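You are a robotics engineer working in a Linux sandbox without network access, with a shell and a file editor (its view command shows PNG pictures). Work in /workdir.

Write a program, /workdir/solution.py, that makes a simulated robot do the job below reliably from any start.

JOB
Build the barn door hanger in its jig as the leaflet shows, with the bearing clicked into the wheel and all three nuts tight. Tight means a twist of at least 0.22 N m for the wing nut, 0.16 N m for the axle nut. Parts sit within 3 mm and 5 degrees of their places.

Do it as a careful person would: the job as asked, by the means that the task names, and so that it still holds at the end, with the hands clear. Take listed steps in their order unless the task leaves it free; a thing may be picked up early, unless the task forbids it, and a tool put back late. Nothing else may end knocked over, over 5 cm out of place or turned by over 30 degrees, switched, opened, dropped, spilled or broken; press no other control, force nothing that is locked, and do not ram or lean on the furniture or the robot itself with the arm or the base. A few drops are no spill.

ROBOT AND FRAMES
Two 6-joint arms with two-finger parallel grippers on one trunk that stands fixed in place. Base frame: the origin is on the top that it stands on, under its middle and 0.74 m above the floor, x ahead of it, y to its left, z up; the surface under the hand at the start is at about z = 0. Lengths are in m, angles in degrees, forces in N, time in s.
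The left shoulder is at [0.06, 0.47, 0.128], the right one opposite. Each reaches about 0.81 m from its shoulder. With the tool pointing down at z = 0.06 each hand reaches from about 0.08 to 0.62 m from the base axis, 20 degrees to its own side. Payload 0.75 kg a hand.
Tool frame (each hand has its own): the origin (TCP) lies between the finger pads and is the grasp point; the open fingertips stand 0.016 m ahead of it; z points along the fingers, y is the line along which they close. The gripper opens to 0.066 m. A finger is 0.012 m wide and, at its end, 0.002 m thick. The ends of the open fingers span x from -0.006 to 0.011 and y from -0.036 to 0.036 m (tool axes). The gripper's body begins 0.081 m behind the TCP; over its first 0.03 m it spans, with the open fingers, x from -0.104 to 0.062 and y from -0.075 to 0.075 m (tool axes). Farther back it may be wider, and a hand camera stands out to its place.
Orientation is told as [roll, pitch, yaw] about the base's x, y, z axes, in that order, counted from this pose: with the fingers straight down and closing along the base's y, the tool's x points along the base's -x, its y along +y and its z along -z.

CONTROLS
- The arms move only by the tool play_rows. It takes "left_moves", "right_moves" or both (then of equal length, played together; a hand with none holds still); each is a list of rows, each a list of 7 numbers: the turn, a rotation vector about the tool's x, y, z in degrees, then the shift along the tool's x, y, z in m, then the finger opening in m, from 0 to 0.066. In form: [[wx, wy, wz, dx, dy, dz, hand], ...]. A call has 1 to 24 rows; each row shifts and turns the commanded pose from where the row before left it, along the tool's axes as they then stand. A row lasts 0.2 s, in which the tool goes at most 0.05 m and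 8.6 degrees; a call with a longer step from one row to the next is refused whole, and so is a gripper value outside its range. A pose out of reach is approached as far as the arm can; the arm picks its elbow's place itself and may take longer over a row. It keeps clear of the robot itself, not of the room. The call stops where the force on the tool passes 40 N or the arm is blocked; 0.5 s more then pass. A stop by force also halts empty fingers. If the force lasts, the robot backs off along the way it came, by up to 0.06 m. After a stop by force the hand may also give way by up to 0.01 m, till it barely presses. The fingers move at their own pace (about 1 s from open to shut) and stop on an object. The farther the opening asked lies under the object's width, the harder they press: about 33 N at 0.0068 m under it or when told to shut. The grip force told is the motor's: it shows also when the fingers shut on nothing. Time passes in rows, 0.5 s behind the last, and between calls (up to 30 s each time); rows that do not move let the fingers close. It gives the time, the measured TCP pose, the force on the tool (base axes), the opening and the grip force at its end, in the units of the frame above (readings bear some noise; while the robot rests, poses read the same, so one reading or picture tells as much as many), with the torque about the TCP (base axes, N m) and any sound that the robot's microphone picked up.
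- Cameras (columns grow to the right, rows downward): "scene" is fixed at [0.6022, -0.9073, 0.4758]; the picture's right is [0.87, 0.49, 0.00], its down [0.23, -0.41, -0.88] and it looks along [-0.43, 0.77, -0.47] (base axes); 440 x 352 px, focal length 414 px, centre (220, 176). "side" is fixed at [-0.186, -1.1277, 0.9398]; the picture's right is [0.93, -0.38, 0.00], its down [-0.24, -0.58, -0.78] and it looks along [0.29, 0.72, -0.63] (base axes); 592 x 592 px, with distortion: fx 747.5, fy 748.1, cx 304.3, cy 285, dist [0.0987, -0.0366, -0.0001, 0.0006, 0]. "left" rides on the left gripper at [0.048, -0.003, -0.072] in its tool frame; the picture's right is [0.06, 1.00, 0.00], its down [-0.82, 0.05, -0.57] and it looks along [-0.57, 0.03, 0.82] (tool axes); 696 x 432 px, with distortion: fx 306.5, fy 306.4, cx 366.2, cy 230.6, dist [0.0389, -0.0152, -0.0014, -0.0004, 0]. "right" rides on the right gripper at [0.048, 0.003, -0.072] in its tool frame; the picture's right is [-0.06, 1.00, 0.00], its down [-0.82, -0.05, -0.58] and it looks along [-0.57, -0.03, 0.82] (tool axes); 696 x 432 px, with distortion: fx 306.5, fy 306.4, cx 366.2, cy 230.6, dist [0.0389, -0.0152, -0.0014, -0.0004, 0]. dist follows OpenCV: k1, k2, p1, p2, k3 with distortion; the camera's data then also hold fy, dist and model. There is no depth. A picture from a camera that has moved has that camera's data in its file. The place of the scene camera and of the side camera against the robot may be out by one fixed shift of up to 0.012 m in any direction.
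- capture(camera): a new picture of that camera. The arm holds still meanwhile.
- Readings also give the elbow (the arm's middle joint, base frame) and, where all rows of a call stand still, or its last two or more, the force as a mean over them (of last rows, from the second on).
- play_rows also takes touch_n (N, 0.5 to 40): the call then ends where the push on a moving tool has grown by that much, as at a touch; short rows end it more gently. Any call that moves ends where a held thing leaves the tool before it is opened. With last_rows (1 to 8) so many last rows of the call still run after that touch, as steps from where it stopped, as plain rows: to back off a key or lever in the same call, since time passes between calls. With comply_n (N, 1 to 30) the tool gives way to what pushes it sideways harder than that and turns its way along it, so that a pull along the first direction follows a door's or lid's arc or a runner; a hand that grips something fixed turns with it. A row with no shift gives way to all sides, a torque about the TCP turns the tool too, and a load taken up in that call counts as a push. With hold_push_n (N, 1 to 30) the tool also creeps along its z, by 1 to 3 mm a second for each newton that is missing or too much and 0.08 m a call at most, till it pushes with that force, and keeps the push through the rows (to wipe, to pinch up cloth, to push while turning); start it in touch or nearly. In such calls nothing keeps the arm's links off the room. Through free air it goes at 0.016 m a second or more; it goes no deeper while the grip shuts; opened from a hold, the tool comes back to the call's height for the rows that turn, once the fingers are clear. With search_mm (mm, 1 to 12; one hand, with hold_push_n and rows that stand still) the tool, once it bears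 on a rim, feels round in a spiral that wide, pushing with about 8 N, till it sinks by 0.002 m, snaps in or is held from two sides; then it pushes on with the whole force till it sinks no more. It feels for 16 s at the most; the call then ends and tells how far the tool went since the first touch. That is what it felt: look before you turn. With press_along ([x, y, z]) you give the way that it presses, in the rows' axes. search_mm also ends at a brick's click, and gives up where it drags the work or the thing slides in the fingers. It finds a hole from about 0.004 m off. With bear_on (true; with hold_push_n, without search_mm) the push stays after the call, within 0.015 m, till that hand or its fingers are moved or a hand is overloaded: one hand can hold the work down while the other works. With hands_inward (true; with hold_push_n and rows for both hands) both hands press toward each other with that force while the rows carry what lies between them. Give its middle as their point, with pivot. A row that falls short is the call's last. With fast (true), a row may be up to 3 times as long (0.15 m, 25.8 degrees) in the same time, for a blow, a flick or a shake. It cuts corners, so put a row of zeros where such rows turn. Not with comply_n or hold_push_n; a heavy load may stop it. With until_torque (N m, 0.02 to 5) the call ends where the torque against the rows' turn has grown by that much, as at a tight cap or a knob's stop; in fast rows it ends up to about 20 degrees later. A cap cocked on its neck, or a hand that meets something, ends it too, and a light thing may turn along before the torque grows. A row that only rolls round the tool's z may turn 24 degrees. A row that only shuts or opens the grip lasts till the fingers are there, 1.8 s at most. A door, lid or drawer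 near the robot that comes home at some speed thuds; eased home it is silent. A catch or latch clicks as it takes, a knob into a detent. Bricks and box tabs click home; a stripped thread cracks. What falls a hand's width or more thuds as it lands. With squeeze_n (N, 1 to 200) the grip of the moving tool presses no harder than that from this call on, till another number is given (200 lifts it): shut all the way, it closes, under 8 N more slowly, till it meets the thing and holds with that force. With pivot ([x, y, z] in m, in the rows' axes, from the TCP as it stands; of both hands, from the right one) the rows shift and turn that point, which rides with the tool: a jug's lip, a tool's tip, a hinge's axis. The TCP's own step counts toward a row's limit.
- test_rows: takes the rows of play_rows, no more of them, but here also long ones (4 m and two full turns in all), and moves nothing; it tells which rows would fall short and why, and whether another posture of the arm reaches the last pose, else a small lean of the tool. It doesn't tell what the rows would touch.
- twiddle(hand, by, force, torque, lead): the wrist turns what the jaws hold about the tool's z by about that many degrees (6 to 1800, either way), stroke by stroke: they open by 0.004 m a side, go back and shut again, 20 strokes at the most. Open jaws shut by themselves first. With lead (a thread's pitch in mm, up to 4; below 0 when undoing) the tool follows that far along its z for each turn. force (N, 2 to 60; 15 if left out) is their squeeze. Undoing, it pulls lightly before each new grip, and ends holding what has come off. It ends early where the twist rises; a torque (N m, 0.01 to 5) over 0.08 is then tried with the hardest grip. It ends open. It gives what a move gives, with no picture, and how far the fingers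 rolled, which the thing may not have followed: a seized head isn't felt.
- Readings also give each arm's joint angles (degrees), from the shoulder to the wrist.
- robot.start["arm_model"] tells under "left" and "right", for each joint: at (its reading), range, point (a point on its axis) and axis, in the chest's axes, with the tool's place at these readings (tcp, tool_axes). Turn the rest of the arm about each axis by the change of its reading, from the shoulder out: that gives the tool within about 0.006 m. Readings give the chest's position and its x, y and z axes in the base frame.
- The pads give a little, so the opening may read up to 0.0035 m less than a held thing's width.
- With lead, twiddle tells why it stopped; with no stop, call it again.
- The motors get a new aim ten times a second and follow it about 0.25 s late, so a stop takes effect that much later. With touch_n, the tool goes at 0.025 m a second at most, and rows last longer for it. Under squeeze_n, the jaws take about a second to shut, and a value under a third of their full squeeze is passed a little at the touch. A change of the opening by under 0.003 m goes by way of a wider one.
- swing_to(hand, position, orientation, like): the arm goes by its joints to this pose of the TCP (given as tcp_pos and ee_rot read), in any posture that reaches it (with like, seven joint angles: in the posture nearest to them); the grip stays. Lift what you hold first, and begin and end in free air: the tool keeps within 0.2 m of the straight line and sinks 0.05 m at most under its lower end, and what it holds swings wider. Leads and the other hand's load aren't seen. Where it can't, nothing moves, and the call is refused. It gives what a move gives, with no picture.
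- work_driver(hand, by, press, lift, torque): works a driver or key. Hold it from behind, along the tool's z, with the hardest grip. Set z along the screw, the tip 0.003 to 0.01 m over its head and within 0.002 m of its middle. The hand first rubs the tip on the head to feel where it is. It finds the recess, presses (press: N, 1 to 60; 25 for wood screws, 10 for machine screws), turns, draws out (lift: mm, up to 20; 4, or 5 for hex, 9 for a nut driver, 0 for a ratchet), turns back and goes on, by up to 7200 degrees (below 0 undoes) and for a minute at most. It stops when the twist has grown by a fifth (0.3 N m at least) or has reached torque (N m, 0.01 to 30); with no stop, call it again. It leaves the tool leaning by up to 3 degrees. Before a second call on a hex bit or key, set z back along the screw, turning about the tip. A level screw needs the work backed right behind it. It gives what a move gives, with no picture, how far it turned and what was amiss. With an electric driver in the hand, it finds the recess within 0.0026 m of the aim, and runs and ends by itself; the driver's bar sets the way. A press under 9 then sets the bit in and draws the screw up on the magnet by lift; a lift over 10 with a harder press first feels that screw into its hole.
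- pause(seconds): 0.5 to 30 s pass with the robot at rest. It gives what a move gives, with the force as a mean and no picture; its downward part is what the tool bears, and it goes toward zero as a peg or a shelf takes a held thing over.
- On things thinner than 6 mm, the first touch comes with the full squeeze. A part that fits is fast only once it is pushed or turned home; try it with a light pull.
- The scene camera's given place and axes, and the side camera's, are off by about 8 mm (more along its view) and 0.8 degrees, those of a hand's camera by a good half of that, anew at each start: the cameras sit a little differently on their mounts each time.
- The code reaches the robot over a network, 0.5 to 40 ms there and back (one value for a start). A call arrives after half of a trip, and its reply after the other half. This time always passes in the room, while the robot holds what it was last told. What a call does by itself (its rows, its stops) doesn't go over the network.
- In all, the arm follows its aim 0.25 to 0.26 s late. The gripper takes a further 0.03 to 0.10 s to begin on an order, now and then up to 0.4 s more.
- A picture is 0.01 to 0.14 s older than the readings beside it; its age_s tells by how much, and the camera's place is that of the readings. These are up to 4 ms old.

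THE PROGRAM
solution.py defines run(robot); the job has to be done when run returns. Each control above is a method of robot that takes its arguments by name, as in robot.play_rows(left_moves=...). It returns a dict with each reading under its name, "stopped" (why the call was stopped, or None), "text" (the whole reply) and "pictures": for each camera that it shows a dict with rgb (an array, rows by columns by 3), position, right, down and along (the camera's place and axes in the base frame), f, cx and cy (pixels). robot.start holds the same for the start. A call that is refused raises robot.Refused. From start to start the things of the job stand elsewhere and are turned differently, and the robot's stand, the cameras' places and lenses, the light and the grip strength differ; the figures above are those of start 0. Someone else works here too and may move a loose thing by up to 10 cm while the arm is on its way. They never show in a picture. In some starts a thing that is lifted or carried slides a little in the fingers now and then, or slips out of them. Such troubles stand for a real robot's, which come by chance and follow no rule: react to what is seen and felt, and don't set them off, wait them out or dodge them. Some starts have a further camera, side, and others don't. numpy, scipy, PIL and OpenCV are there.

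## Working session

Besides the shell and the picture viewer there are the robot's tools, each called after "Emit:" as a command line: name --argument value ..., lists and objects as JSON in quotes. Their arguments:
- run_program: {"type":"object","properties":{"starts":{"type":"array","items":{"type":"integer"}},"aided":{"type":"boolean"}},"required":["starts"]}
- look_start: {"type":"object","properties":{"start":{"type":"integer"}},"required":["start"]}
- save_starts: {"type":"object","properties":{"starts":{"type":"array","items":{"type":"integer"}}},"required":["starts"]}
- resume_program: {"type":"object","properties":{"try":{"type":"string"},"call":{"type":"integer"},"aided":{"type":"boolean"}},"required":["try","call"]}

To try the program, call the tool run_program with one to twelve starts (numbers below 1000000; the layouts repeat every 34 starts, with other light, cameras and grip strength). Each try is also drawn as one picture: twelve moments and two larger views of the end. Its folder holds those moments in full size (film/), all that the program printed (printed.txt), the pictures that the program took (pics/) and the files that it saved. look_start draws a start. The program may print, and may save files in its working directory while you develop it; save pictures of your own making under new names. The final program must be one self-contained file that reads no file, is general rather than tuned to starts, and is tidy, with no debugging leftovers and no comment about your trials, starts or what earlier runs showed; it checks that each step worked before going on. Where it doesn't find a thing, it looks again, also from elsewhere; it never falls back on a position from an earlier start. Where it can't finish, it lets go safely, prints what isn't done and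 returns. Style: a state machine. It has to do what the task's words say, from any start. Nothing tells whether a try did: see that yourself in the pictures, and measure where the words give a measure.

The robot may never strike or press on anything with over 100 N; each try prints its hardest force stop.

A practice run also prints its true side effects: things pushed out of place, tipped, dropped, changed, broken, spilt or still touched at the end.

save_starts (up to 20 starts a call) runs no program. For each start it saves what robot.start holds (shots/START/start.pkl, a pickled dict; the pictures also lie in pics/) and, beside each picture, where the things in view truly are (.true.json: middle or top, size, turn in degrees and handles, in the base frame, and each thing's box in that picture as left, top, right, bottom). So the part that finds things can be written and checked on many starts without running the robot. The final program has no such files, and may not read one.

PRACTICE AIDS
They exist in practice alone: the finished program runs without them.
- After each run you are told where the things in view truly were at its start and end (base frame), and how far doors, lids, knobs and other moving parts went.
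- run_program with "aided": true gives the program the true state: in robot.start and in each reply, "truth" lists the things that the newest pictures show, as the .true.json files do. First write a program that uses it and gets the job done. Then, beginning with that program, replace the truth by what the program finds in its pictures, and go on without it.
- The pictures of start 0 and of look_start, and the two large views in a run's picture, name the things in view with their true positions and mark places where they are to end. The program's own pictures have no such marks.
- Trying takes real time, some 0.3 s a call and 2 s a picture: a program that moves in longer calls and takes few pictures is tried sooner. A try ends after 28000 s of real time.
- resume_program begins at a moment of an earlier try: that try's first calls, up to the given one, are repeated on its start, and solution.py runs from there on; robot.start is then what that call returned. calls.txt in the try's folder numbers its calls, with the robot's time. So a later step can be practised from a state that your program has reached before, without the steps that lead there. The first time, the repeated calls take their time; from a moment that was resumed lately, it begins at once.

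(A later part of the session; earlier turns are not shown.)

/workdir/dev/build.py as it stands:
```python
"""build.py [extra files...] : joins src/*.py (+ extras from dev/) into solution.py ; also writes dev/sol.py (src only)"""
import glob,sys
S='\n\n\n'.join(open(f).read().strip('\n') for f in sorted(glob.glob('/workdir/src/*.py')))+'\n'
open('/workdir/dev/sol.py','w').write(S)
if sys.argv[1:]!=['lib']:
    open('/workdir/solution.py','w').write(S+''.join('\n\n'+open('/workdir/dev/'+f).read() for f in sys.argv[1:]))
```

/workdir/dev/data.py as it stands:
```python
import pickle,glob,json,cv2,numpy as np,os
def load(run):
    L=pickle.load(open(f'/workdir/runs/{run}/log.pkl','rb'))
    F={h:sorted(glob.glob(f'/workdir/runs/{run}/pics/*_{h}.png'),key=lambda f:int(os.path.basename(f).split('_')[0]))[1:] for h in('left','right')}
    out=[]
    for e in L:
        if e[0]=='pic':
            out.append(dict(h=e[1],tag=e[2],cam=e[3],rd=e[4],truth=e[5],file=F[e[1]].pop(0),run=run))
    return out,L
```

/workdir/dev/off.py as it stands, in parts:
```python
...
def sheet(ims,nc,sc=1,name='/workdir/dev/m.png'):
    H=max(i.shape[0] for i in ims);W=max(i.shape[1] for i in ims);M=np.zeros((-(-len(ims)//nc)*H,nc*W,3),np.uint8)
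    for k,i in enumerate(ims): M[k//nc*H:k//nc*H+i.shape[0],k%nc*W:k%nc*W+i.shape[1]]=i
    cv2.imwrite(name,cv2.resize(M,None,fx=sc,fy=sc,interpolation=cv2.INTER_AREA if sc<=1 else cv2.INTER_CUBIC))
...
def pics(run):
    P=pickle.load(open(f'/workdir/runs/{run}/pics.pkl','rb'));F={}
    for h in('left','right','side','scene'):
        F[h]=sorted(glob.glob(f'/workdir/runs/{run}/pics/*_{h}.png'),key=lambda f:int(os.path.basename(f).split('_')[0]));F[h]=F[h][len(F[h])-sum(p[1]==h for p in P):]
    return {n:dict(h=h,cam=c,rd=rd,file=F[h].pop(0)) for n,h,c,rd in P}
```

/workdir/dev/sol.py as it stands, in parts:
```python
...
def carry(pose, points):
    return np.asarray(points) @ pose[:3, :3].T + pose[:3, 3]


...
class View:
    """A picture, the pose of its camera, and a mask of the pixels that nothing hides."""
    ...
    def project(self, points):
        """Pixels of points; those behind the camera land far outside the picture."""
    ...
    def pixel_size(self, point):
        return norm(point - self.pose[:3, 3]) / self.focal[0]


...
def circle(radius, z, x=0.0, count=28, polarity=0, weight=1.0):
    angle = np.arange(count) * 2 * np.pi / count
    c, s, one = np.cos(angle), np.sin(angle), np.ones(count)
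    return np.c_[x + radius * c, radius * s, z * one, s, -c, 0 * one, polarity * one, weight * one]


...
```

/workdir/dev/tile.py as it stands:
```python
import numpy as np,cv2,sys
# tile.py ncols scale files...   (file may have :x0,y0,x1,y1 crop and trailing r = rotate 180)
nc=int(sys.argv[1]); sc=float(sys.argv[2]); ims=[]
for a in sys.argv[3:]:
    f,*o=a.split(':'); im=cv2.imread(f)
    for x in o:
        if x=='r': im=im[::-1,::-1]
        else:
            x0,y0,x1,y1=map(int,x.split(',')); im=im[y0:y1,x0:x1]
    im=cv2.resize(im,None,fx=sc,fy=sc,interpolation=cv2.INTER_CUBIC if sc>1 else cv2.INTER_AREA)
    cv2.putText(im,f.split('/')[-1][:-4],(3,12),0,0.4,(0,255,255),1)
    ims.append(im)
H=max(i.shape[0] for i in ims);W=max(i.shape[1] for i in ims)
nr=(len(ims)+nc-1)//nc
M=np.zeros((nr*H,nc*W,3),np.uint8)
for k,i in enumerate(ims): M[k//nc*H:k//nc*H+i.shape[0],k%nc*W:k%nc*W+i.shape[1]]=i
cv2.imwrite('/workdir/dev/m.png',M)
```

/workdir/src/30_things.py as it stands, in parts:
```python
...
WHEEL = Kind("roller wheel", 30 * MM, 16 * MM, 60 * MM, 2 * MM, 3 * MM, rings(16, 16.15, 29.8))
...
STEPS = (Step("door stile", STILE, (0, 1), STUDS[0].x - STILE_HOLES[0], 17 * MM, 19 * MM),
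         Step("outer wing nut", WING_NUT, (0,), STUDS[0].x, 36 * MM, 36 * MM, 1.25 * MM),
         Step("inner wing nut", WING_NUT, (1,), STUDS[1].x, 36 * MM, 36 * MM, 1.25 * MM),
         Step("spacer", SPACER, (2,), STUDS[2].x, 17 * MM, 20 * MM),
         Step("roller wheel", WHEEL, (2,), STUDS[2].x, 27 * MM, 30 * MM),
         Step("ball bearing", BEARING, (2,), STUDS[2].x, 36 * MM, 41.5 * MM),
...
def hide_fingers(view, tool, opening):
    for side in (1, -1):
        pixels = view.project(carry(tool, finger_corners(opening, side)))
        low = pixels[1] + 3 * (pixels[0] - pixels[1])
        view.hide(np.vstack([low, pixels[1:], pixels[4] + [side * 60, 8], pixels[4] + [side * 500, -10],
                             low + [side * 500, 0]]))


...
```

Emit:
run_program --starts '[0,1,17,29]' --aided true

```text
start 0: the program ran to its end; ended at 681 s after 526 calls; force stops 0; side effects: none; picture: runs/021_start0/film.png
truly, at the start (base frame, m): door stile middle [0.427, 0.069, 0.01], turned 115.0 degrees; spacer middle [0.222, -0.354, 0.005], turned -58.0 degrees; roller wheel middle [0.051, -0.293, 0.008], turned -180.0 degrees; washer middle [0.195, -0.425, 0.015], turned -90.0 degrees; wing nut middle [0.184, 0.324, 0.01], turned 31.0 degrees; wing nut middle [0.139, 0.135, 0.01], turned -94.0 degrees; ball bearing middle [0.291, -0.438, 0.005], turned -31.0 degrees; axle nut middle [0.115, -0.185, 0.007], turned -89.0 degrees; hanger strap middle [0.195, -0.099, 0.039], turned -90.0 degrees; leaflet middle [0.52, -0.419, 0.133], turned -96.0 degrees
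truly, at the end (base frame, m): door stile middle [0.196, -0.014, 0.026], turned -91.0 degrees; spacer middle [0.195, -0.205, 0.022], turned -27.0 degrees; roller wheel middle [0.194, -0.205, 0.035], turned 152.0 degrees; washer middle [0.194, -0.206, 0.047], turned -32.0 degrees; wing nut middle [0.195, -0.075, 0.046], turned 10.0 degrees; wing nut middle [0.195, 0.005, 0.046], turned -179.0 degrees; ball bearing middle [0.194, -0.205, 0.041], turned 16.0 degrees; axle nut middle [0.194, -0.206, 0.056], turned 93.0 degrees; leaflet middle [0.52, -0.419, 0.133], turned -96.0 degrees
door stile: done
outer wing nut: done
inner wing nut: done
spacer: done
roller wheel: done
ball bearing: done
washer: done
axle nut: done
the hanger is built

start 1: the program ran to its end; ended at 593 s after 530 calls; force stops 1, the hardest at 48 N; side effects: none; picture: runs/021_start1/film.png
truly, at the start (base frame, m): door stile middle [0.488, 0.126, 0.01], turned 177.0 degrees; spacer middle [0.378, -0.049, 0.005], turned -143.0 degrees; roller wheel middle [0.164, -0.28, 0.008], turned 81.0 degrees; washer middle [0.245, -0.375, 0.015], turned -90.0 degrees; wing nut middle [0.13, 0.055, 0.01], turned -2.0 degrees; wing nut middle [0.248, 0.274, 0.01], turned -151.0 degrees; ball bearing middle [0.526, -0.044, 0.005], turned -179.0 degrees; axle nut middle [0.238, -0.286, 0.007], turned -156.0 degrees; hanger strap middle [0.245, -0.049, 0.039], turned -90.0 degrees; leaflet middle [0.595, -0.416, 0.133], turned -99.0 degrees
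truly, at the end (base frame, m): door stile middle [0.246, 0.034, 0.026], turned -90.0 degrees; spacer middle [0.378, -0.049, 0.005], turned -143.0 degrees; roller wheel middle [0.164, -0.28, 0.008], turned 81.0 degrees; washer middle [0.245, -0.375, 0.015], turned -90.0 degrees; wing nut middle [0.245, 0.055, 0.046], turned -173.0 degrees; wing nut middle [0.244, 0.095, 0.046], turned -11.0 degrees; ball bearing middle [0.526, -0.044, 0.005], turned -179.0 degrees; axle nut middle [0.238, -0.286, 0.007], turned -156.0 degrees; leaflet middle [0.595, -0.416, 0.133], turned -99.0 degrees
door stile: done
tighten: stopped in row 1 (left hand): the force on the tool passed its limit at 48 N (the readings are from after the stop); the commanded pose is now the measured one
outer wing nut: done
giving up at the inner wing nut: too many tries to survey
not done: inner wing nut, spacer, roller wheel, ball bearing, washer, axle nut

start 17: the program ran to its end; ended at 322 s after 398 calls; force stops 0; side effects: none; picture: runs/021_start17/film.png
truly, at the start (base frame, m): door stile middle [0.139, 0.145, 0.01], turned 164.0 degrees; spacer middle [0.477, -0.409, 0.005], turned 156.0 degrees; roller wheel middle [0.282, -0.151, 0.008], turned -46.0 degrees; washer middle [0.37, -0.444, 0.015], turned -49.0 degrees; wing nut middle [0.14, -0.102, 0.01], turned 44.0 degrees; wing nut middle [-0.026, 0.125, 0.01], turned 101.0 degrees; ball bearing middle [0.233, -0.544, 0.005], turned 0.0 degrees; axle nut middle [0.451, -0.301, 0.007], turned -34.0 degrees; hanger strap middle [0.137, -0.215, 0.039], turned -45.0 degrees; leaflet middle [0.621, -0.229, 0.133], turned -57.0 degrees
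truly, at the end (base frame, m): door stile middle [0.303, 0.036, 0.01], turned 31.0 degrees; spacer middle [0.477, -0.409, 0.005], turned 156.0 degrees; roller wheel middle [0.282, -0.151, 0.008], turned -46.0 degrees; washer middle [0.37, -0.444, 0.015], turned -49.0 degrees; wing nut middle [0.14, -0.102, 0.01], turned 44.0 degrees; wing nut middle [-0.026, 0.125, 0.01], turned 101.0 degrees; ball bearing middle [0.233, -0.544, 0.005], turned 0.0 degrees; axle nut middle [0.451, -0.301, 0.007], turned -34.0 degrees
giving up at the door stile: too many tries to aim
not done: door stile, outer wing nut, inner wing nut, spacer, roller wheel, ball bearing, washer, axle nut

start 29: the program ran to its end; ended at 748 s after 571 calls; force stops 0; side effects: none; picture: runs/021_start29/film.png
truly, at the start (base frame, m): door stile middle [0.103, -0.239, 0.01], turned 17.0 degrees; spacer middle [0.214, 0.111, 0.005], turned -134.0 degrees; roller wheel middle [0.142, 0.2, 0.008], turned 7.0 degrees; washer middle [-0.085, 0.233, 0.015], turned 135.0 degrees; wing nut middle [0.304, -0.047, 0.01], turned 115.0 degrees; wing nut middle [0.34, -0.131, 0.01], turned -7.0 degrees; ball bearing middle [-0.006, 0.297, 0.005], turned -154.0 degrees; axle nut middle [-0.233, 0.147, 0.007], turned 106.0 degrees; hanger strap middle [0.146, 0.003, 0.039], turned 135.0 degrees
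truly, at the end (base frame, m): door stile middle [0.205, -0.057, 0.026], turned 135.0 degrees; spacer middle [0.07, 0.079, 0.022], turned -148.0 degrees; roller wheel middle [0.07, 0.079, 0.035], turned -13.0 degrees; washer middle [0.07, 0.079, 0.047], turned -178.0 degrees; wing nut middle [0.163, -0.014, 0.046], turned -27.0 degrees; wing nut middle [0.219, -0.07, 0.046], turned 146.0 degrees; ball bearing middle [0.07, 0.079, 0.041], turned -133.0 degrees; axle nut middle [0.07, 0.079, 0.056], turned -7.0 degrees
door stile: done
outer wing nut: done
inner wing nut: done
spacer: done
roller wheel: done
ball bearing: done
washer: done
axle nut: done
the hanger is built
```

```bash
cd /workdir && grep " # " runs/021_start0/log.txt | grep -v "fit fit_jig" | cut -c1-170 | sed 's/  */ /g' | awk '/STATE/{printf "\n%s %s ",$1,$4;next}{$1="";$2="";printf "%s;",$0}' | cut -c1-420
```

```text
0 SURVEY 
57 CALIBRATE   cal [1.42 1.32 1.46 1.79 1.1 1.68 0.46 0.87 0.77 1.19 1.47] [ 1.06 -0.6 0.6 -2.15 0.39 1.16 0.04 -0. -1.2 ] [-0.4 -1.1 0.24 2.32 -0.56 -0.81 0.53 -0.29;  gauge [0.61 0.79 0. 0. 0. 0.45];
92 TAKE_STOCK   parts spacer[ 225. -354. 0.]1.00 roller wheel[ 53. -295. 0.]1.00 door stile[426. 70. 0.]1.00 wing nut[181. 323. 0.]1.00 wing nut[138. 134. 0.]1.00 wash;
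94 CHOOSE   plan left cost 0.25 [ -47.4 539.35 20. -162.84 0. 0. ] stroke 0;
95 APPROACH   fit refine sup 0.84 n 124 [ 0.12 0.04 -0.39 -0.03 -0.03 -0.16];
101 GRASP   fit refine_held sup 0.73 n 114 [ 0.15 0.04 -0.08 0. 0. 0.11];  hold [ 5.07 0.04 17.87] under 32.5 yaw -178.9;  TRUE door stile [0.427, 0.071, 0.042] [0.032, 0.052] yaw 115 tilt 0;
111 AIM   fit refine_held sup 0.68 n 114 [ 0.16 -0.02 -0.04 0. 0. 0.05];  fit sight_studs sup 0.82 n 84 [-0.61 0.53 -0.12 -0.15 -0.21 -0.02];  fit sight_studs sup 0.85 n 20 [ 0.21 -0.58 0.01 0. 0. -0. ];  plan left cost 0.02 [-74.5 508.64 68.91 14. -0.29 0.06] stroke 0;  hold [ 4.91 0.02 17.91] under 63.7 yaw -178.9;
119 INSERT   under 18.6 off [ -0.51 1.03 -32.39];
129 RELEASE 
131 CHECK   fit sight_studs sup 0.71 n 214 [ 0.11 0.1 -0.45 0.1 -0.05 0.02];  fit sight_studs sup 0.77 n 64 [-0.08 0.09 0.01 0. -0. 0. ];  fit find_on_stud sup 0.50 n 130 [-0.77 0.1 1.97 -0. -0. -0.35];  height 17.0;  TRUE door stile [0.195, -0.014, 0.027] [0.017, 0.036] yaw -90 tilt 0;
135 CHOOSE   plan left cost 0.18 [-77. 345.82 19. 16.56 0. 0. ] stroke 0;
137 APPROACH   fit refine sup 0.75 n 80 [ 0.37 0.35 0. -0.05 0. 0.05];
140 GRASP   fit refine_held sup 0.65 n 69 [ 0.05 -0.14 0.01 0. -0. -0. ];  hold [-0.44 -0.13 16.61] under 36.6 yaw 178.9;  TRUE wing nut [0.184, 0.324, 0.01] [0.0, 0.02] yaw 31 tilt 0;  TRUE wing nut [0.14, 0.136, 0.047] [0.037, 0.057] yaw -94 tilt 1;
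149 AIM   fit refine_held sup 0.51 n 68 [ 0.06 -0.05 0.02 0. -0. -0.26];  fit sight_studs sup 0.63 n 49 [ 0.46 -0.41 -0.72 -0.04 -0.03 0.02];  fit sight_studs sup 0.53 n 19 [-0.21 0.1 0. 0. -0. -0. ];  plan left cost 0.15 [ -74.26 483.96 67.59 -110.44 -0.84 -0.11] stroke 220;  hold [-0.5 -0.18 16.58] under 61.6 yaw 179.1;
155 INSERT   under 43.2 off [ 1.85 -1.92 -7.77];
168 SCREW 
209 TIGHTEN 
210 RELEASE 
212 CHECK   fit sight_studs sup 0.94 n 67 [ 0.69 -0.12 -0.31 -0.05 0.07 0.06];  fit sight_studs sup 0.47 n 32 [-0.29 -0.24 -0. 0. -0. 0. ];  fit find_on_stud sup 0.71 n 80 [ 0.16 -0.03 0.35 0. 0. 1.09];  height 35.3;  TRUE wing nut [0.184, 0.324, 0.01] [0.0, 0.02] yaw 31 tilt 0;  TRUE wing nut [0.195, 0.005, 0.046] [0.036, 0.056] yaw -179 tilt 0;
216 CHOOSE   plan left cost 0.49 [-50.08 190.49 19. -81.52 0. 0. ] stroke 0;
217 APPROACH   fit refine sup 0.89 n 80 [ 0.1 -0.55 0. 0.04 -0.01 0.16];
220 GRASP   fit refine_held sup 0.51 n 68 [-0.02 0.01 -0. -0. 0. -0.64];  hold [ 0.89 0.01 18.69] under 38.5 yaw -178.4;  TRUE wing nut [0.181, 0.327, 0.049] [0.039, 0.059] yaw 31 tilt 0;  TRUE wing nut [0.195, 0.005, 0.046] [0.036, 0.056] yaw -179 tilt 0;
230 AIM   fit refine_held sup 0.58 n 67 [ 0.02 0. 0.02 0. -0. 0.03];  fit sight_studs sup 0.85 n 54 [-0. -0.22 -0.25 -0.05 0.04 0.06];  fit sight_studs sup 0.78 n 23 [-0.01 0.12 -0. 0. 0. -0. ];  plan left cost 0.39 [ -76.05 561.55 69.68 -120. 0.39 0.05] stroke 220;  hold [ 0.86 0.01 18.67] under 60.3 yaw -178.5;
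236 INSERT   under 44.7 off [ 0.67 0.22 -6.26];
254 SCREW 
292 TIGHTEN 
293 RELEASE 
295 CHECK   fit sight_studs sup 0.86 n 99 [-0.01 0.01 -0.79 0.09 0.16 0.04];  fit sight_studs sup 0.53 n 32 [-0.08 -0.29 -0. 0. -0. 0. ];  fit find_on_stud sup 0.61 n 80 [ 0.05 -0.02 0.32 -0. 0. 1.1 ];  height 36.3;  TRUE wing nut [0.195, -0.075, 0.046] [0.036, 0.056] yaw 10 tilt 0;  TRUE wing nut [0.195, 0.005, 0.046] [0.036, 0.056] yaw -179 tilt 0;
299 CHOOSE   plan right cost 0.01 [ 35.05 204.25 19. 2.61 0. 0. ] stroke 0;
300 APPROACH   fit refine sup 0.35 n 60 [ 0.25 0.12 0.02 0.11 -0.01 -0. ];
305 GRASP   fit refine_held sup 0.42 n 45 [-0.13 -0.21 0.02 0. 0. -0. ];  hold [ 3.59 0.12 17.85] under 39.2 yaw -90.4;  TRUE spacer [0.223, -0.355, 0.045] [0.04, 0.05] yaw -58 tilt 0;
313 AIM   fit refine_held sup 0.36 n 44 [-0.1 0.08 -0.01 -0. 0. 0. ];  fit sight_studs sup 0.87 n 107 [ 0.73 0.44 -0.27 0.19 -0.18 -0.18];  fit sight_studs sup 0.71 n 28 [-0.05 0.29 0. -0. -0. 0. ];  plan right cost 0.00 [ 62.53 304.61 82.83 0.59 -0.19 0.56] stroke 0;  hold [ 7.51 1. 17.9 ] under 74.9 yaw -90.4;
319 INSERT   under 18.7 off [ -2.33 -3.83 -46.34];
331 RELEASE 
333 CHECK   fit sight_studs sup 0.85 n 144 [ 0.91 0.32 0.05 -0.04 -0.05 -0.18];  fit sight_studs sup 0.72 n 32 [-0.17 -0.06 -0. -0. 0. -0. ];  fit find_on_stud sup 0.50 n 60 [ 0.16 -0.08 -0.01 -0. 0. -0. ];  height 18.5;  TRUE spacer [0.195, -0.205, 0.022] [0.017, 0.027] yaw -29 tilt 0;
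337 CHOOSE   plan right cost 0.00 [ 92.19 178.5 18. 1.74 0. 0. ] stroke 0;
338 APPROACH   fit refine sup 0.39 n 108 [ 0.1 -0.39 -0.08 -0.02 -0.11 0. ];
341 GRASP   fit refine_held sup 0.34 n 92 [-0.1 -0.25 -0.08 0. 0. 0. ];  hold [ 1.41 -0.11 17.2 ] under 38.9 yaw 90.2;  TRUE roller wheel [0.051, -0.294, 0.047] [0.039, 0.056] yaw -180 tilt 0;
351 AIM   fit refine_held sup 0.57 n 90 [ 0.19 -0.34 -0.08 0. -0. 0. ];  fit sight_studs sup 0.78 n 100 [ 0.64 0.53 -0.27 0.23 -0.23 -0.22];  fit sight_studs sup 0.66 n 29 [-0.24 0.32 0. -0. 0. 0. ];  plan right cost 0.00 [ 62.7 297.43 82.27 -0.15 0.15 0.65] stroke 0;  hold [ 0.27 0.08 17.27] under 76.0 yaw 90.2;
357 INSERT   under 48.3 off [ 1.07 0.35 -16.66];
369 RELEASE 
371 CHECK   fit sight_studs sup 0.94 n 108 [ 0.9 0.5 -0.18 -0.02 -0.05 -0.15];  fit sight_studs sup 0.88 n 32 [-0.15 -0.12 0. 0. -0. -0. ];  fit find_on_stud sup 0.65 n 108 [ 0.12 0.08 0.24 -0. -0. -0. ];  height 27.2;  TRUE roller wheel [0.194, -0.206, 0.035] [0.027, 0.043] yaw 152 tilt 0;
375 CHOOSE   plan right cost 0.01 [ 7.92 239.51 20. -6.53 0. 0. ] stroke 0;
376 APPROACH   fit refine sup 0.84 n 140 [ 0.31 0.09 -0.01 0.01 -0.07 -0. ];
379 GRASP   fit refine_held sup 0.42 n 112 [ 0.12 -0.23 0.03 0. -0. 0. ];  hold [ 1.85 0.03 20.19] under 37.3 yaw -135.0;  TRUE ball bearing [0.289, -0.44, 0.043] [0.038, 0.047] yaw -31 tilt 1;
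387 AIM   fit refine_held sup 0.44 n 112 [-0.21 -0.01 0.02 0. -0. -0. ];  fit sight_studs sup 0.90 n 78 [ 1.18 0.12 -0.27 0.2 -0.1 -0.13];  fit sight_studs sup 0.56 n 32 [-0.03 -0.09 0. -0. -0. -0. ];  plan right cost 0.00 [ 62.74 298.47 85.17 0.51 -0.31 0.14] stroke 0;  hold [ 1.72 -0.11 20.18] under 76.9 yaw -135.0;
393 INSERT   under 40.0 off [ 1.06 0.46 -25. ];
406 RELEASE 
408 CHECK   fit sight_studs sup 0.92 n 106 [ 1.04 0.68 0.07 0.02 -0.03 -0.15];  fit sight_studs sup 0.88 n 32 [-0.2 -0.1 -0. 0. 0. -0. ];  fit find_on_stud sup 0.75 n 140 [ 0.14 -0.05 0.34 0. 0. -0. ];  height 36.3;  TRUE ball bearing [0.194, -0.206, 0.042] [0.037, 0.046] yaw 17 tilt 0;
412 CLICK 
423 CHECK   fit sight_studs sup 0.93 n 108 [ 1.25 0.47 -0.2 0. -0.08 -0.12];  fit sight_studs sup 0.91 n 32 [ 0.05 -0.11 -0. -0. 0. -0. ];  fit find_on_stud sup 0.69 n 140 [-0.17 -0.04 -0.25 0. -0. -0. ];  height 35.2;  TRUE ball bearing [0.195, -0.205, 0.041] [0.036, 0.045] yaw 17 tilt 0;
427 CHOOSE   plan right cost 0.03 [ 17.5 148.07 27.5 17.05 0. 0. ] stroke 0;
428 APPROACH   fit refine sup 0.67 n 64 [-0.03 -0.55 -0.01 -0. 0.03 0. ];  block [0. 0. 0. 0. 0. 0.];
431 GRASP   fit refine_held sup 0.52 n 48 [ 0.11 -0.29 0.04 0. -0. -0. ];  hold [ 2.36 0.11 13.64] under 50.5 yaw -179.9;  TRUE washer [0.192, -0.427, 0.052] [0.051, 0.054] yaw -90 tilt 1;
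440 AIM   fit refine_held sup 0.44 n 50 [-0.28 0.12 0.03 -0. -0. 0. ];  fit sight_studs sup 0.93 n 75 [ 1.28 0.48 -0.13 0.21 -0.15 -0.19];  fit sight_studs sup 0.47 n 32 [ 0.06 -0.1 0. 0. -0. -0. ];  plan right cost 0.00 [ 62.65 297.34 78.6 0.27 -0.15 0.09] stroke 0;  hold [ 2.24 -0.17 13.61] under 75.9 yaw -179.9;
446 INSERT   under 49.2 off [ 0.53 0.66 -15.82];
459 RELEASE 
461 CHECK   fit sight_studs sup 0.91 n 104 [ 1.03 0.3 0. 0. -0.01 -0.12];  fit sight_studs sup 0.91 n 32 [-0.09 -0.03 -0. -0. 0. -0. ];  fit find_on_stud sup 0.56 n 64 [ 0.26 0. 0.58 0. 0. -0. ];  height 45.6;  TRUE washer [0.194, -0.206, 0.047] [0.045, 0.048] yaw -32 tilt 0;
465 CHOOSE   plan right cost 0.32 [ 78.63 290.08 19. 47.18 0. 0. ] stroke 0;
466 APPROACH   fit refine sup 0.91 n 69 [-0.56 0.18 0.02 0.15 0. -0. ];
469 GRASP   fit refine_held sup 0.39 n 54 [ 0.06 -0.11 0.04 0. 0. 0. ];  hold [ 0.04 0.15 17.3 ] under 37.8 yaw -60.7;  TRUE axle nut [0.115, -0.186, 0.045] [0.038, 0.052] yaw -89 tilt 0;
478 AIM   fit refine_held sup 0.35 n 54 [-0.01 -0.15 0.07 0. 0. 0. ];  fit sight_studs sup 0.85 n 79 [ 0.06 0.34 -0.14 0.19 -0.01 -0.11];  fit sight_studs sup 0.59 n 32 [ 0.05 0.15 0. -0. -0. 0. ];  plan right cost 0.21 [ 62.86 295.85 82.24 -149.68 -0.15 -0.4 ] stroke 300;  hold [ 0.71 0.08 17.24] under 75.4 yaw -60.7;
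485 INSERT   under 58.2 off [ 1.05 -0.4 -6.8 ];
495 SCREW 
518 TIGHTEN 
519 RELEASE 
521 CHECK   fit sight_studs sup 0.91 n 107 [ 0.73 0.16 -0.21 0.17 -0.02 -0.05];  fit sight_studs sup 0.62 n 32 [ 0.07 -0.16 0. 0. 0. -0. ];  fit find_on_stud sup 0.48 n 69 [ 0.22 0.12 0.36 -0. 0. 0. ];  height 50.4;  TRUE axle nut [0.194, -0.206, 0.056] [0.049, 0.063] yaw 93 tilt 0;
525 CHOOSE 
525 FINISH 
```

```bash
cd /workdir && grep " # " runs/021_start17/log.txt | grep -v "fit fit_jig" | cut -c1-170 | sed 's/  */ /g' | awk '/STATE/{printf "\n%s %s ",$1,$4;next}{$1="";$2="";printf "%s;",$0}' | cut -c1-420 | head -24; grep -n -B8 -A4 "48 N" runs/021_start1/log.txt | cut -c1-250 | head -20
```

```text
0 SURVEY 
56 CALIBRATE   cal [1.4 1.53 0.31 0.81 1.12 0.9 0.67 1. 0.84 0.54] [ 0.13 -0.26 -0.33 -1.32 0.24 4.7 -0.07 -0.03 -0.43] [ 0.95 -0.02 0.21 -3.2 1.03 -0.38 0.25 -0.01 -0.2;  gauge [-0.82 -5.09 0. 0. 0. -0.01];
93 TAKE_STOCK   parts spacer[ 473. -412. 0.]1.00 roller wheel[ 278. -154. 0.]1.00 door stile[135. 142. 0.]1.00 wing nut[ 136. -105. 0.]1.00 wing nut[-30. 122. 0.]1.00 w;
95 CHOOSE   plan left cost 4.09 [-76.69 337.82 20. -60.68 0. 0. ] stroke 0;
96 APPROACH   fit refine sup 0.68 n 104 [ 0.69 0.46 1.01 0.04 -0.13 0.19];
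100 GRASP   fit refine_held sup 0.76 n 90 [ 0.13 0.04 0.12 -0. 0. 0.49];  hold [ 0.74 -0.03 20.06] under 37.9 yaw 1.2;  TRUE door stile [0.139, 0.145, 0.047] [0.037, 0.057] yaw 164 tilt 0;
109 AIM   hold [ 0.74 -0.03 20.06] under 37.9 yaw 1.2;
109 RELAY 
118 CHOOSE   plan left cost 4.12 [-61.55 500.54 20. 88.7 0. 0. ] stroke 0;
123 APPROACH   fit refine sup 0.68 n 99 [ 0.75 0.54 0.95 -0.07 0.1 0.11];
126 GRASP   fit refine_held sup 0.35 n 89 [ 0.32 0.11 0.05 -0. 0. -0.3 ];  hold [ 1.35 0.3 18.96] under 36.7 yaw -1.0;  TRUE door stile [0.303, 0.037, 0.046] [0.036, 0.056] yaw 30 tilt 0;
135 AIM   hold [ 1.35 0.3 18.96] under 36.7 yaw -1.0;
135 RELAY 
148 CHOOSE   plan left cost 4.12 [-61.71 502.13 20. 87.94 0. 0. ] stroke 0;
153 APPROACH   fit refine sup 0.75 n 97 [ 0.67 0.29 0.95 -0.09 0.07 0.05];
156 GRASP   fit refine_held sup 0.51 n 89 [ 0.06 -0.19 0.1 -0. 0. -0.31];  hold [ 2.12 0.18 17.67] under 33.5 yaw 1.9;  TRUE door stile [0.302, 0.034, 0.043] [0.033, 0.052] yaw 30 tilt 0;
165 AIM   hold [ 2.12 0.18 17.67] under 33.5 yaw 1.9;
165 RELAY 
176 CHOOSE   plan left cost 4.12 [-61.79 502.46 20. 88.08 0. 0. ] stroke 0;
181 APPROACH   fit refine sup 0.78 n 106 [ 0.8 0.49 1.75 -0.04 -0.06 0. ];
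184 GRASP   fit refine_held sup 0.42 n 89 [ 0.25 -0.16 0.05 -0. 0. -0.48];  hold [ 1.58 0.18 17.6 ] under 34.9 yaw -0.8;  TRUE door stile [0.301, 0.036, 0.044] [0.034, 0.055] yaw 30 tilt 1;
193 AIM   hold [ 1.58 0.18 17.6 ] under 34.9 yaw -0.8;
193 RELAY 
216-187 216s l nudge<sink<insert 1 | 241.7 46.1 68.3 | -1.4 -1.2 45.9 |F 1 -5 13 |T 0.04 |g 15.2 28  
217-188 232s l insert 2 | 239.2 43.8 63.0 | -2.4 0.1 45.4 |F -2 -1 8 |T -0.08 |g 14.4 27 {'hold_push_n': 8, 'search_mm': 5, 'press_along': [-0.0029546873549474695, -0.0029662437536744682, 0.9999912355719065]} {'the left tool went since the first touc
218-188 # under 45.7 off [-2.66 -4.28 -5.31]
219-188 # STATE SCREW outer wing nut cpu 7
220-189 235s l roll<screw 9 | 230.8 52.4 58.3 | 0.7 0.4 -57.1 |F -0 3 -1 |T -0.13 |g 14.4 28 {'until_torque': 0.15} {'stopped': 'stopped in row 6 (left hand): the torque grew by the amount asked; the commanded pose is now the measured one'}
221-189 # STATE TIGHTEN outer wing nut cpu 7
222-190 241s l roll<tighten 20 | 235.9 63.7 58.5 | -1.2 2.4 -115.4 |F -0 7 10 |T 0.32 |g 14.4 27 {'until_torque': 0.5} 
223-191 246s l roll<tighten 20 | 246.3 66.3 58.8 | -2.4 1.3 -173.1 |F 0 12 6 |T 0.05 |g 14.4 28 {'until_torque': 0.5} 
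224:192 247s l roll_back<tighten 9 | 247.6 80.6 60.7 | -5.3 0.7 -173.0 |F -2 4 0 |T -0.07 |g 40.2 0  {'stopped': 'stopped in row 1 (left hand): the force on the tool passed its limit at 48 N (the readings are from after the stop); the commanded pose 
225:192 # EXC Trouble('stopped in row 1 (left hand): the force on the tool passed its limit at 48 N (the readings are from after the stop); the commanded pose is now the measured one')
226-192 # STATE RECOVER outer wing nut cpu 7
227-193 248s l recover 1 | 247.9 82.9 61.2 | -5.8 0.9 -172.9 |F -1 4 5 |T -0.10 |g 47.8 0  
228-193 # STATE RELEASE outer wing nut cpu 7
229-194 249s l set_grip<release 2 | 247.6 80.2 61.0 | -5.1 0.8 -172.8 |F -1 2 0 |T 0.02 |g 29.8 0  
```

```bash
cd /workdir && cat > dev/lg.sh <<'E'
#!/bin/bash
# lg.sh run from to : raw log between call numbers
awk -v a=$2 -v b=$3 '$1>=a && $1<=b' /workdir/runs/$1/log.txt | sed 's/  */ /g; s/; the commanded pose is now the measured one//; s/, .press_along.: [^]]*]//' | cut -c1-${4:-200}
E
cat > dev/sm.sh <<'E'
#!/bin/bash
awk -v a=${2:-0} -v b=${3:-99999} '$1>=a && $1<=b' /workdir/runs/$1/log.txt | grep " # " | grep -v "fit fit_jig" | sed 's/  */ /g; s/\(fit [a-z_]*\) sup \([0-9.]*\) n.*/\1 \2/; s/fit //; s/refine_held/held/; s/sight_studs/ss/; s/ stroke 0//' | cut -c1-150 | grep -v "${4:-TRUE}" | awk '/STATE/{printf "\n%s %s ",$1,$4;next}{$1="";$2="";printf "%s;",$0}' | sed 's/  */ /g' | cut -c1-420; echo
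E
chmod +x dev/*.sh; dev/lg.sh 021_start1 152 189 330; ls runs/021_start1/ov | head -30 | tr '\n' ' '
```

```text
152 185s l set_grip<release 2 | 244.8 25.2 35.1 | 1.0 -3.3 -88.2 |F -0 -1 4 |T 0.09 |g 66.0 0 
153 186s l move<rise<release 4 | 245.3 26.5 79.4 | 1.0 -2.9 -88.1 |F 0 1 -5 |T -0.11 |g 66.0 0 
153 # STATE CHECK door stile cpu 7
154 allows<first_allowed<check test_rows every row is in reach
155 187s l travel<check 3 | 247.4 42.6 96.8 | 1.4 -3.8 -87.7 |F 4 -12 1 |T 0.06 |g 66.0 0 
156 188s l look<look<check 1 | 247.4 42.7 96.7 | 1.4 -3.8 -87.7 |F 6 -12 -1 |T 0.07 |g 66.0 0 
157 # fit sight_studs sup 0.75 n 209 [-0.05 0.04 -0.66 -0.04 0.02 0.08]
157 # fit sight_studs sup 0.66 n 64 [-0.02 -0.04 0.02 0. -0. 0. ]
157 # fit find_on_stud sup 0.57 n 129 [ 0.14 0.23 -0.23 -0. -0. 0.03]
157 # height 17.8
157 # TRUE door stile [0.246, 0.034, 0.027] [0.017, 0.036] yaw -90 tilt 0
157 # STATE CHOOSE outer wing nut cpu 7
158 allows<first_allowed<choose test_rows every row is in reach
159 allows<first_allowed<choose test_rows every row is in reach
159 # plan left cost 0.27 [-46.6 270.58 19. -75.42 0. 0. ] stroke 0
159 # STATE APPROACH outer wing nut cpu 7
160 194s l travel<approach 24 | 259.7 232.0 69.8 | -1.3 -1.9 9.3 |F 4 -7 -1 |T -0.06 |g 66.0 0 
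161 196s l travel<approach 6 | 251.7 270.4 62.7 | -1.3 -1.5 30.2 |F 6 -8 -1 |T -0.08 |g 66.0 0 
162 196s l look<look<approach 1 | 251.7 270.5 62.8 | -1.3 -1.5 30.3 |F 5 -6 -0 |T -0.10 |g 66.0 0 
163 # fit refine sup 0.86 n 80 [-0.24 -0.23 0. -0.08 -0. 0.49]
163 # STATE GRASP outer wing nut cpu 7
164 198s l move<grasp 1 | 247.3 276.4 45.1 | -0.3 -1.7 31.6 |F 3 -0 6 |T -0.06 |g 31.0 0 
165 198s l nudge<sink<grasp 1 | 248.8 274.6 36.9 | -0.3 -1.7 31.5 |F 1 -1 4 |T 0.01 |g 31.0 0 
166 199s l nudge<sink<grasp 1 | 249.4 273.6 28.3 | -0.3 -1.7 31.6 |F 2 -0 4 |T -0.05 |g 31.0 0 
167 200s l nudge<sink<grasp 1 | 249.5 272.2 23.0 | -0.3 -1.7 31.6 |F 3 -1 5 |T -0.07 |g 31.0 0 
168 200s l nudge<sink<grasp 1 | 249.7 272.2 20.9 | -0.3 -1.7 31.6 |F 3 -0 5 |T -0.05 |g 31.0 0 
169 201s l nudge<sink<grasp 1 | 248.5 271.9 18.6 | -0.2 -1.7 31.6 |F 2 -0 4 |T -0.08 |g 31.0 0 
170 202s l set_grip<close_on<grasp 2 | 248.2 272.8 17.6 | 0.0 -1.7 31.6 |F 1 1 5 |T -0.04 |g 15.2 28 
171 204s l move<grasp 4 | 247.1 272.8 55.6 | 0.4 -1.7 31.9 |F -1 1 -7 |T -0.02 |g 15.2 28 
172 204s l look<look<measure_hold 1 | 247.1 272.8 55.9 | 0.4 -1.7 31.9 |F 0 1 -6 |T 0.03 |g 15.2 28 
173 # fit refine_held sup 0.61 n 69 [ 0. 0.1 0. 0. 0. -0.08]
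173 # hold [ 0.63 -0.1 16.74] under 38.2 yaw 0.7
173 # TRUE wing nut [0.13, 0.055, 0.01] [0.0, 0.02] yaw -2 tilt 0
173 # TRUE wing nut [0.246, 0.275, 0.048] [0.038, 0.059] yaw -151 tilt 1
173 # STATE AIM outer wing nut cpu 7
174 allows<first_allowed<aim test_rows every row is in reach
175 207s l travel<aim 12 | 253.4 58.6 92.8 | -1.3 -2.2 45.7 |F -4 11 -0 |T -0.08 |g 15.2 28 
176 208s l look<look<measure_hold 1 | 253.5 58.3 92.8 | -1.3 -2.2 45.7 |F -4 10 -1 |T -0.07 |g 15.2 28 
177 # fit refine_held sup 0.51 n 68 [ 0. -0. 0.02 -0. 0. -1.88]
177 # fit sight_studs sup 0.58 n 45 [ 0.8 -0.76 -0.71 -0.03 -0.07 -0.04]
177 # fit sight_studs sup 0.37 n 27 [ 0.21 -0.45 -0. 0. -0. 0. ]
178 209s l move<aim 1 | 243.9 44.7 90.4 | -1.9 -1.1 46.2 |F -4 11 -1 |T -0.13 |g 15.2 28 
179 210s l move<aim 1 | 242.5 47.4 80.9 | -0.9 -1.5 46.2 |F 1 -3 3 |T 0.06 |g 15.2 28 
179 # plan left cost 0.16 [ -66.9 455.93 67.73 -110.5 -0.13 0.64] stroke 220
179 # hold [ 0.64 -0.1 16.72] under 63.6 yaw 2.6
179 # STATE INSERT outer wing nut cpu 7
180 211s l nudge<sink<insert 1 | 242.1 47.3 76.2 | -1.1 -1.4 46.1 |F 1 -2 3 |T 0.06 |g 15.2 28 
181 211s l nudge<sink<insert 1 | 242.2 47.4 72.9 | -1.1 -1.4 45.9 |F 0 -2 3 |T 0.09 |g 15.2 28 
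182 212s l nudge<sink<insert 1 | 242.2 47.4 70.5 | -1.1 -1.4 45.8 |F 1 -2 4 |T 0.00 |g 15.2 28 
183 213s l nudge<sink<insert 1 | 242.3 47.3 69.4 | -1.1 -1.4 45.8 |F 1 0 7 |T 0.01 |g 15.2 28 
184 214s l nudge<sink<insert 1 | 242.3 47.2 69.4 | -1.1 -1.4 45.8 |F 0 0 8 |T -0.03 |g 15.2 28 
185 214s l nudge<sink<insert 1 | 242.3 47.0 69.4 | -1.1 -1.4 45.8 |F 0 -1 12 |T -0.03 |g 15.2 28 
186 215s l nudge<sink<insert 1 | 241.9 46.5 68.8 | -1.3 -1.3 45.9 |F 2 -4 12 |T -0.04 |g 15.2 28 
187 216s l nudge<sink<insert 1 | 241.7 46.1 68.3 | -1.4 -1.2 45.9 |F 1 -5 13 |T 0.04 |g 15.2 28 
188 232s l insert 2 | 239.2 43.8 63.0 | -2.4 0.1 45.4 |F -2 -1 8 |T -0.08 |g 14.4 27 {'hold_push_n': 8, 'search_mm': 5} {'the left tool went since the first touch': '[-0.0026, -0.0022, -0.0051]'}
188 # under 45.7 off [-2.66 -4.28 -5.31]
188 # STATE SCREW outer wing nut cpu 7
189 235s l roll<screw 9 | 230.8 52.4 58.3 | 0.7 0.4 -57.1 |F -0 3 -1 |T -0.13 |g 14.4 28 {'until_torque': 0.15} {'stopped': 'stopped in row 6 (left hand): the torque grew by the amount asked'}
189 # STATE TIGHTEN outer wing nut cpu 7
0061.jpg 0066.jpg 0070.jpg 0074.jpg 0079.jpg 0084.jpg 0088.jpg 0092.jpg 0098.jpg 0105.jpg 0109.jpg 0131.jpg 0157.jpg 0163.jpg 0173.jpg 0177.jpg 0199.jpg 0223.jpg 0232.jpg 0236.jpg 0297.jpg 
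```

```bash
cd /workdir && R=runs/021_start0/ov; S=runs/021_start1/ov; python3 dev/tile.py 3 0.9 $S/0177.jpg:400,0,1100,560 $S/0199.jpg:400,0,1100,560 $R/0153.jpg:400,0,1100,560 $R/0305.jpg:400,0,1100,560 $R/0313.jpg:400,0,1100,560 $R/0317.jpg:400,0,1100,560 $R/0341.jpg:400,0,1100,560 $R/0351.jpg:400,0,1100,560 $R/0483.jpg:400,0,1100,560
```

```text
(no output)
```

View /workdir/dev/m.png

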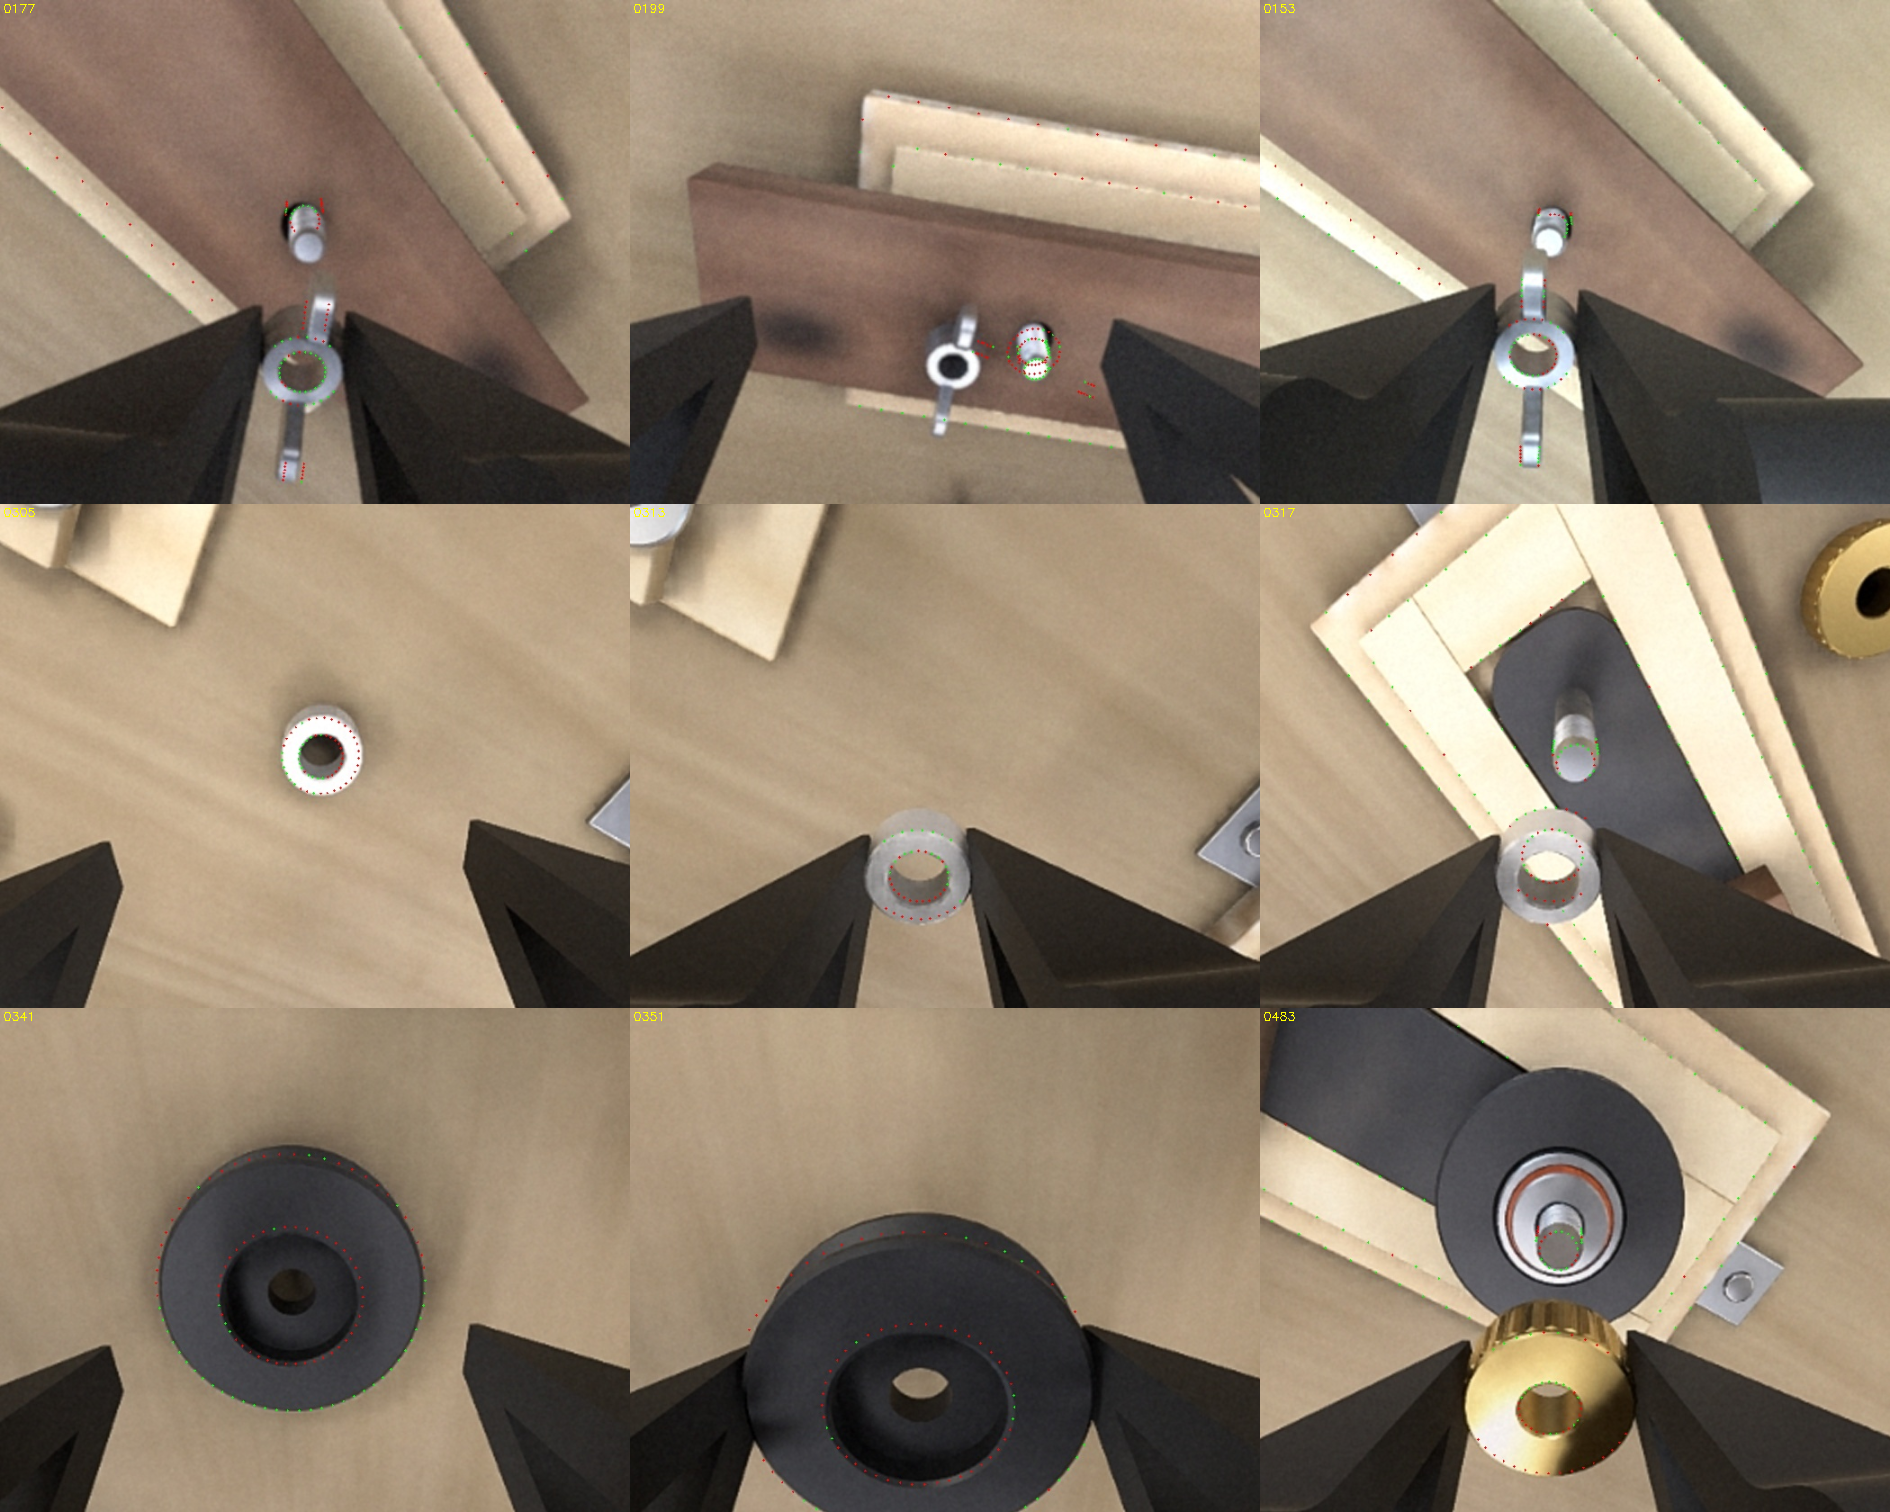

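```bash
cd /workdir && cat >> dev/off.py <<'E'
class A_: pass
def looks(run,state=None,step=None):
    L=pickle.load(open(f'/workdir/runs/{run}/looks.pkl','rb'));P=pics(run);B={}
    for l in L:
        if l['bench'] is not None: B[l['side']]=l['bench']
    for l in L:
        if (state and l['state'] not in state.split()) or (step is not None and l['step'] not in np.atleast_1d(step)): continue
        p=P[l['n']];v=View(dict(p['cam'],rgb=cv2.imread(p['file'])[...,::-1]),l['pose']);hide_fingers(v,l['tool'],l['opening'])
        v.arm=A_();v.arm.bench=B.get(l['side']);v.arm.side=l['side'];v.arm.mount=l['mount'];v.joints=l['joints'];l['run']=run
        yield l,v
def runs(*pats): return [f.split('/')[-2] for p in pats for f in sorted(glob.glob(f'/workdir/runs/{p}*/looks.pkl'))]
def crop(v,pt,half,*fits,size=300,text=''):
    c=v.project(np.array([pt]))[0];r=half/v.pixel_size(np.array(pt));sc=size/2/r
    M=np.array([[sc,0,size/2-c[0]*sc],[0,sc,size/2-c[1]*sc]]);im=cv2.warpAffine(np.ascontiguousarray(v.rgb[...,::-1]),M,(size,size),flags=cv2.INTER_CUBIC)
    for f in fits:
        for u,s,k in zip(v.project(carry(f.pose,f.outline[:,:3])),f.shown,f.found):
            if s: cv2.circle(im,tuple(int(x) for x in (M@[*u,1])*16),18,(0,255,0) if k else (0,0,255),-1,shift=4)
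    cv2.putText(im,text,(2,12),0,.42,(255,255,0),1);return im
E
cat > dev/t4.py <<'E'
from off import *
ims=[]
for st in (1,3,4,5,6,7):
  for r in runs('021_start0','021_start29'):
    k=STEPS[st].kind
    for l,v in looks(r,'approach grasp',st):
        P=l['part'] if l['state']=='approach' else l['tool']@l['hold']
        im=crop(v,carry(P,[0,0,k.height/2]),k.radius*1.35,size=310)
        if k is WHEEL: im=np.uint8(255*(np.minimum(im,130)/130.)**.7)
        ims.append(im)
sheet([ims[i*4+j] for j in range(4) for i in range(6)],6)
E
cd dev; python3 t4.py
```

```text
(no output)
```

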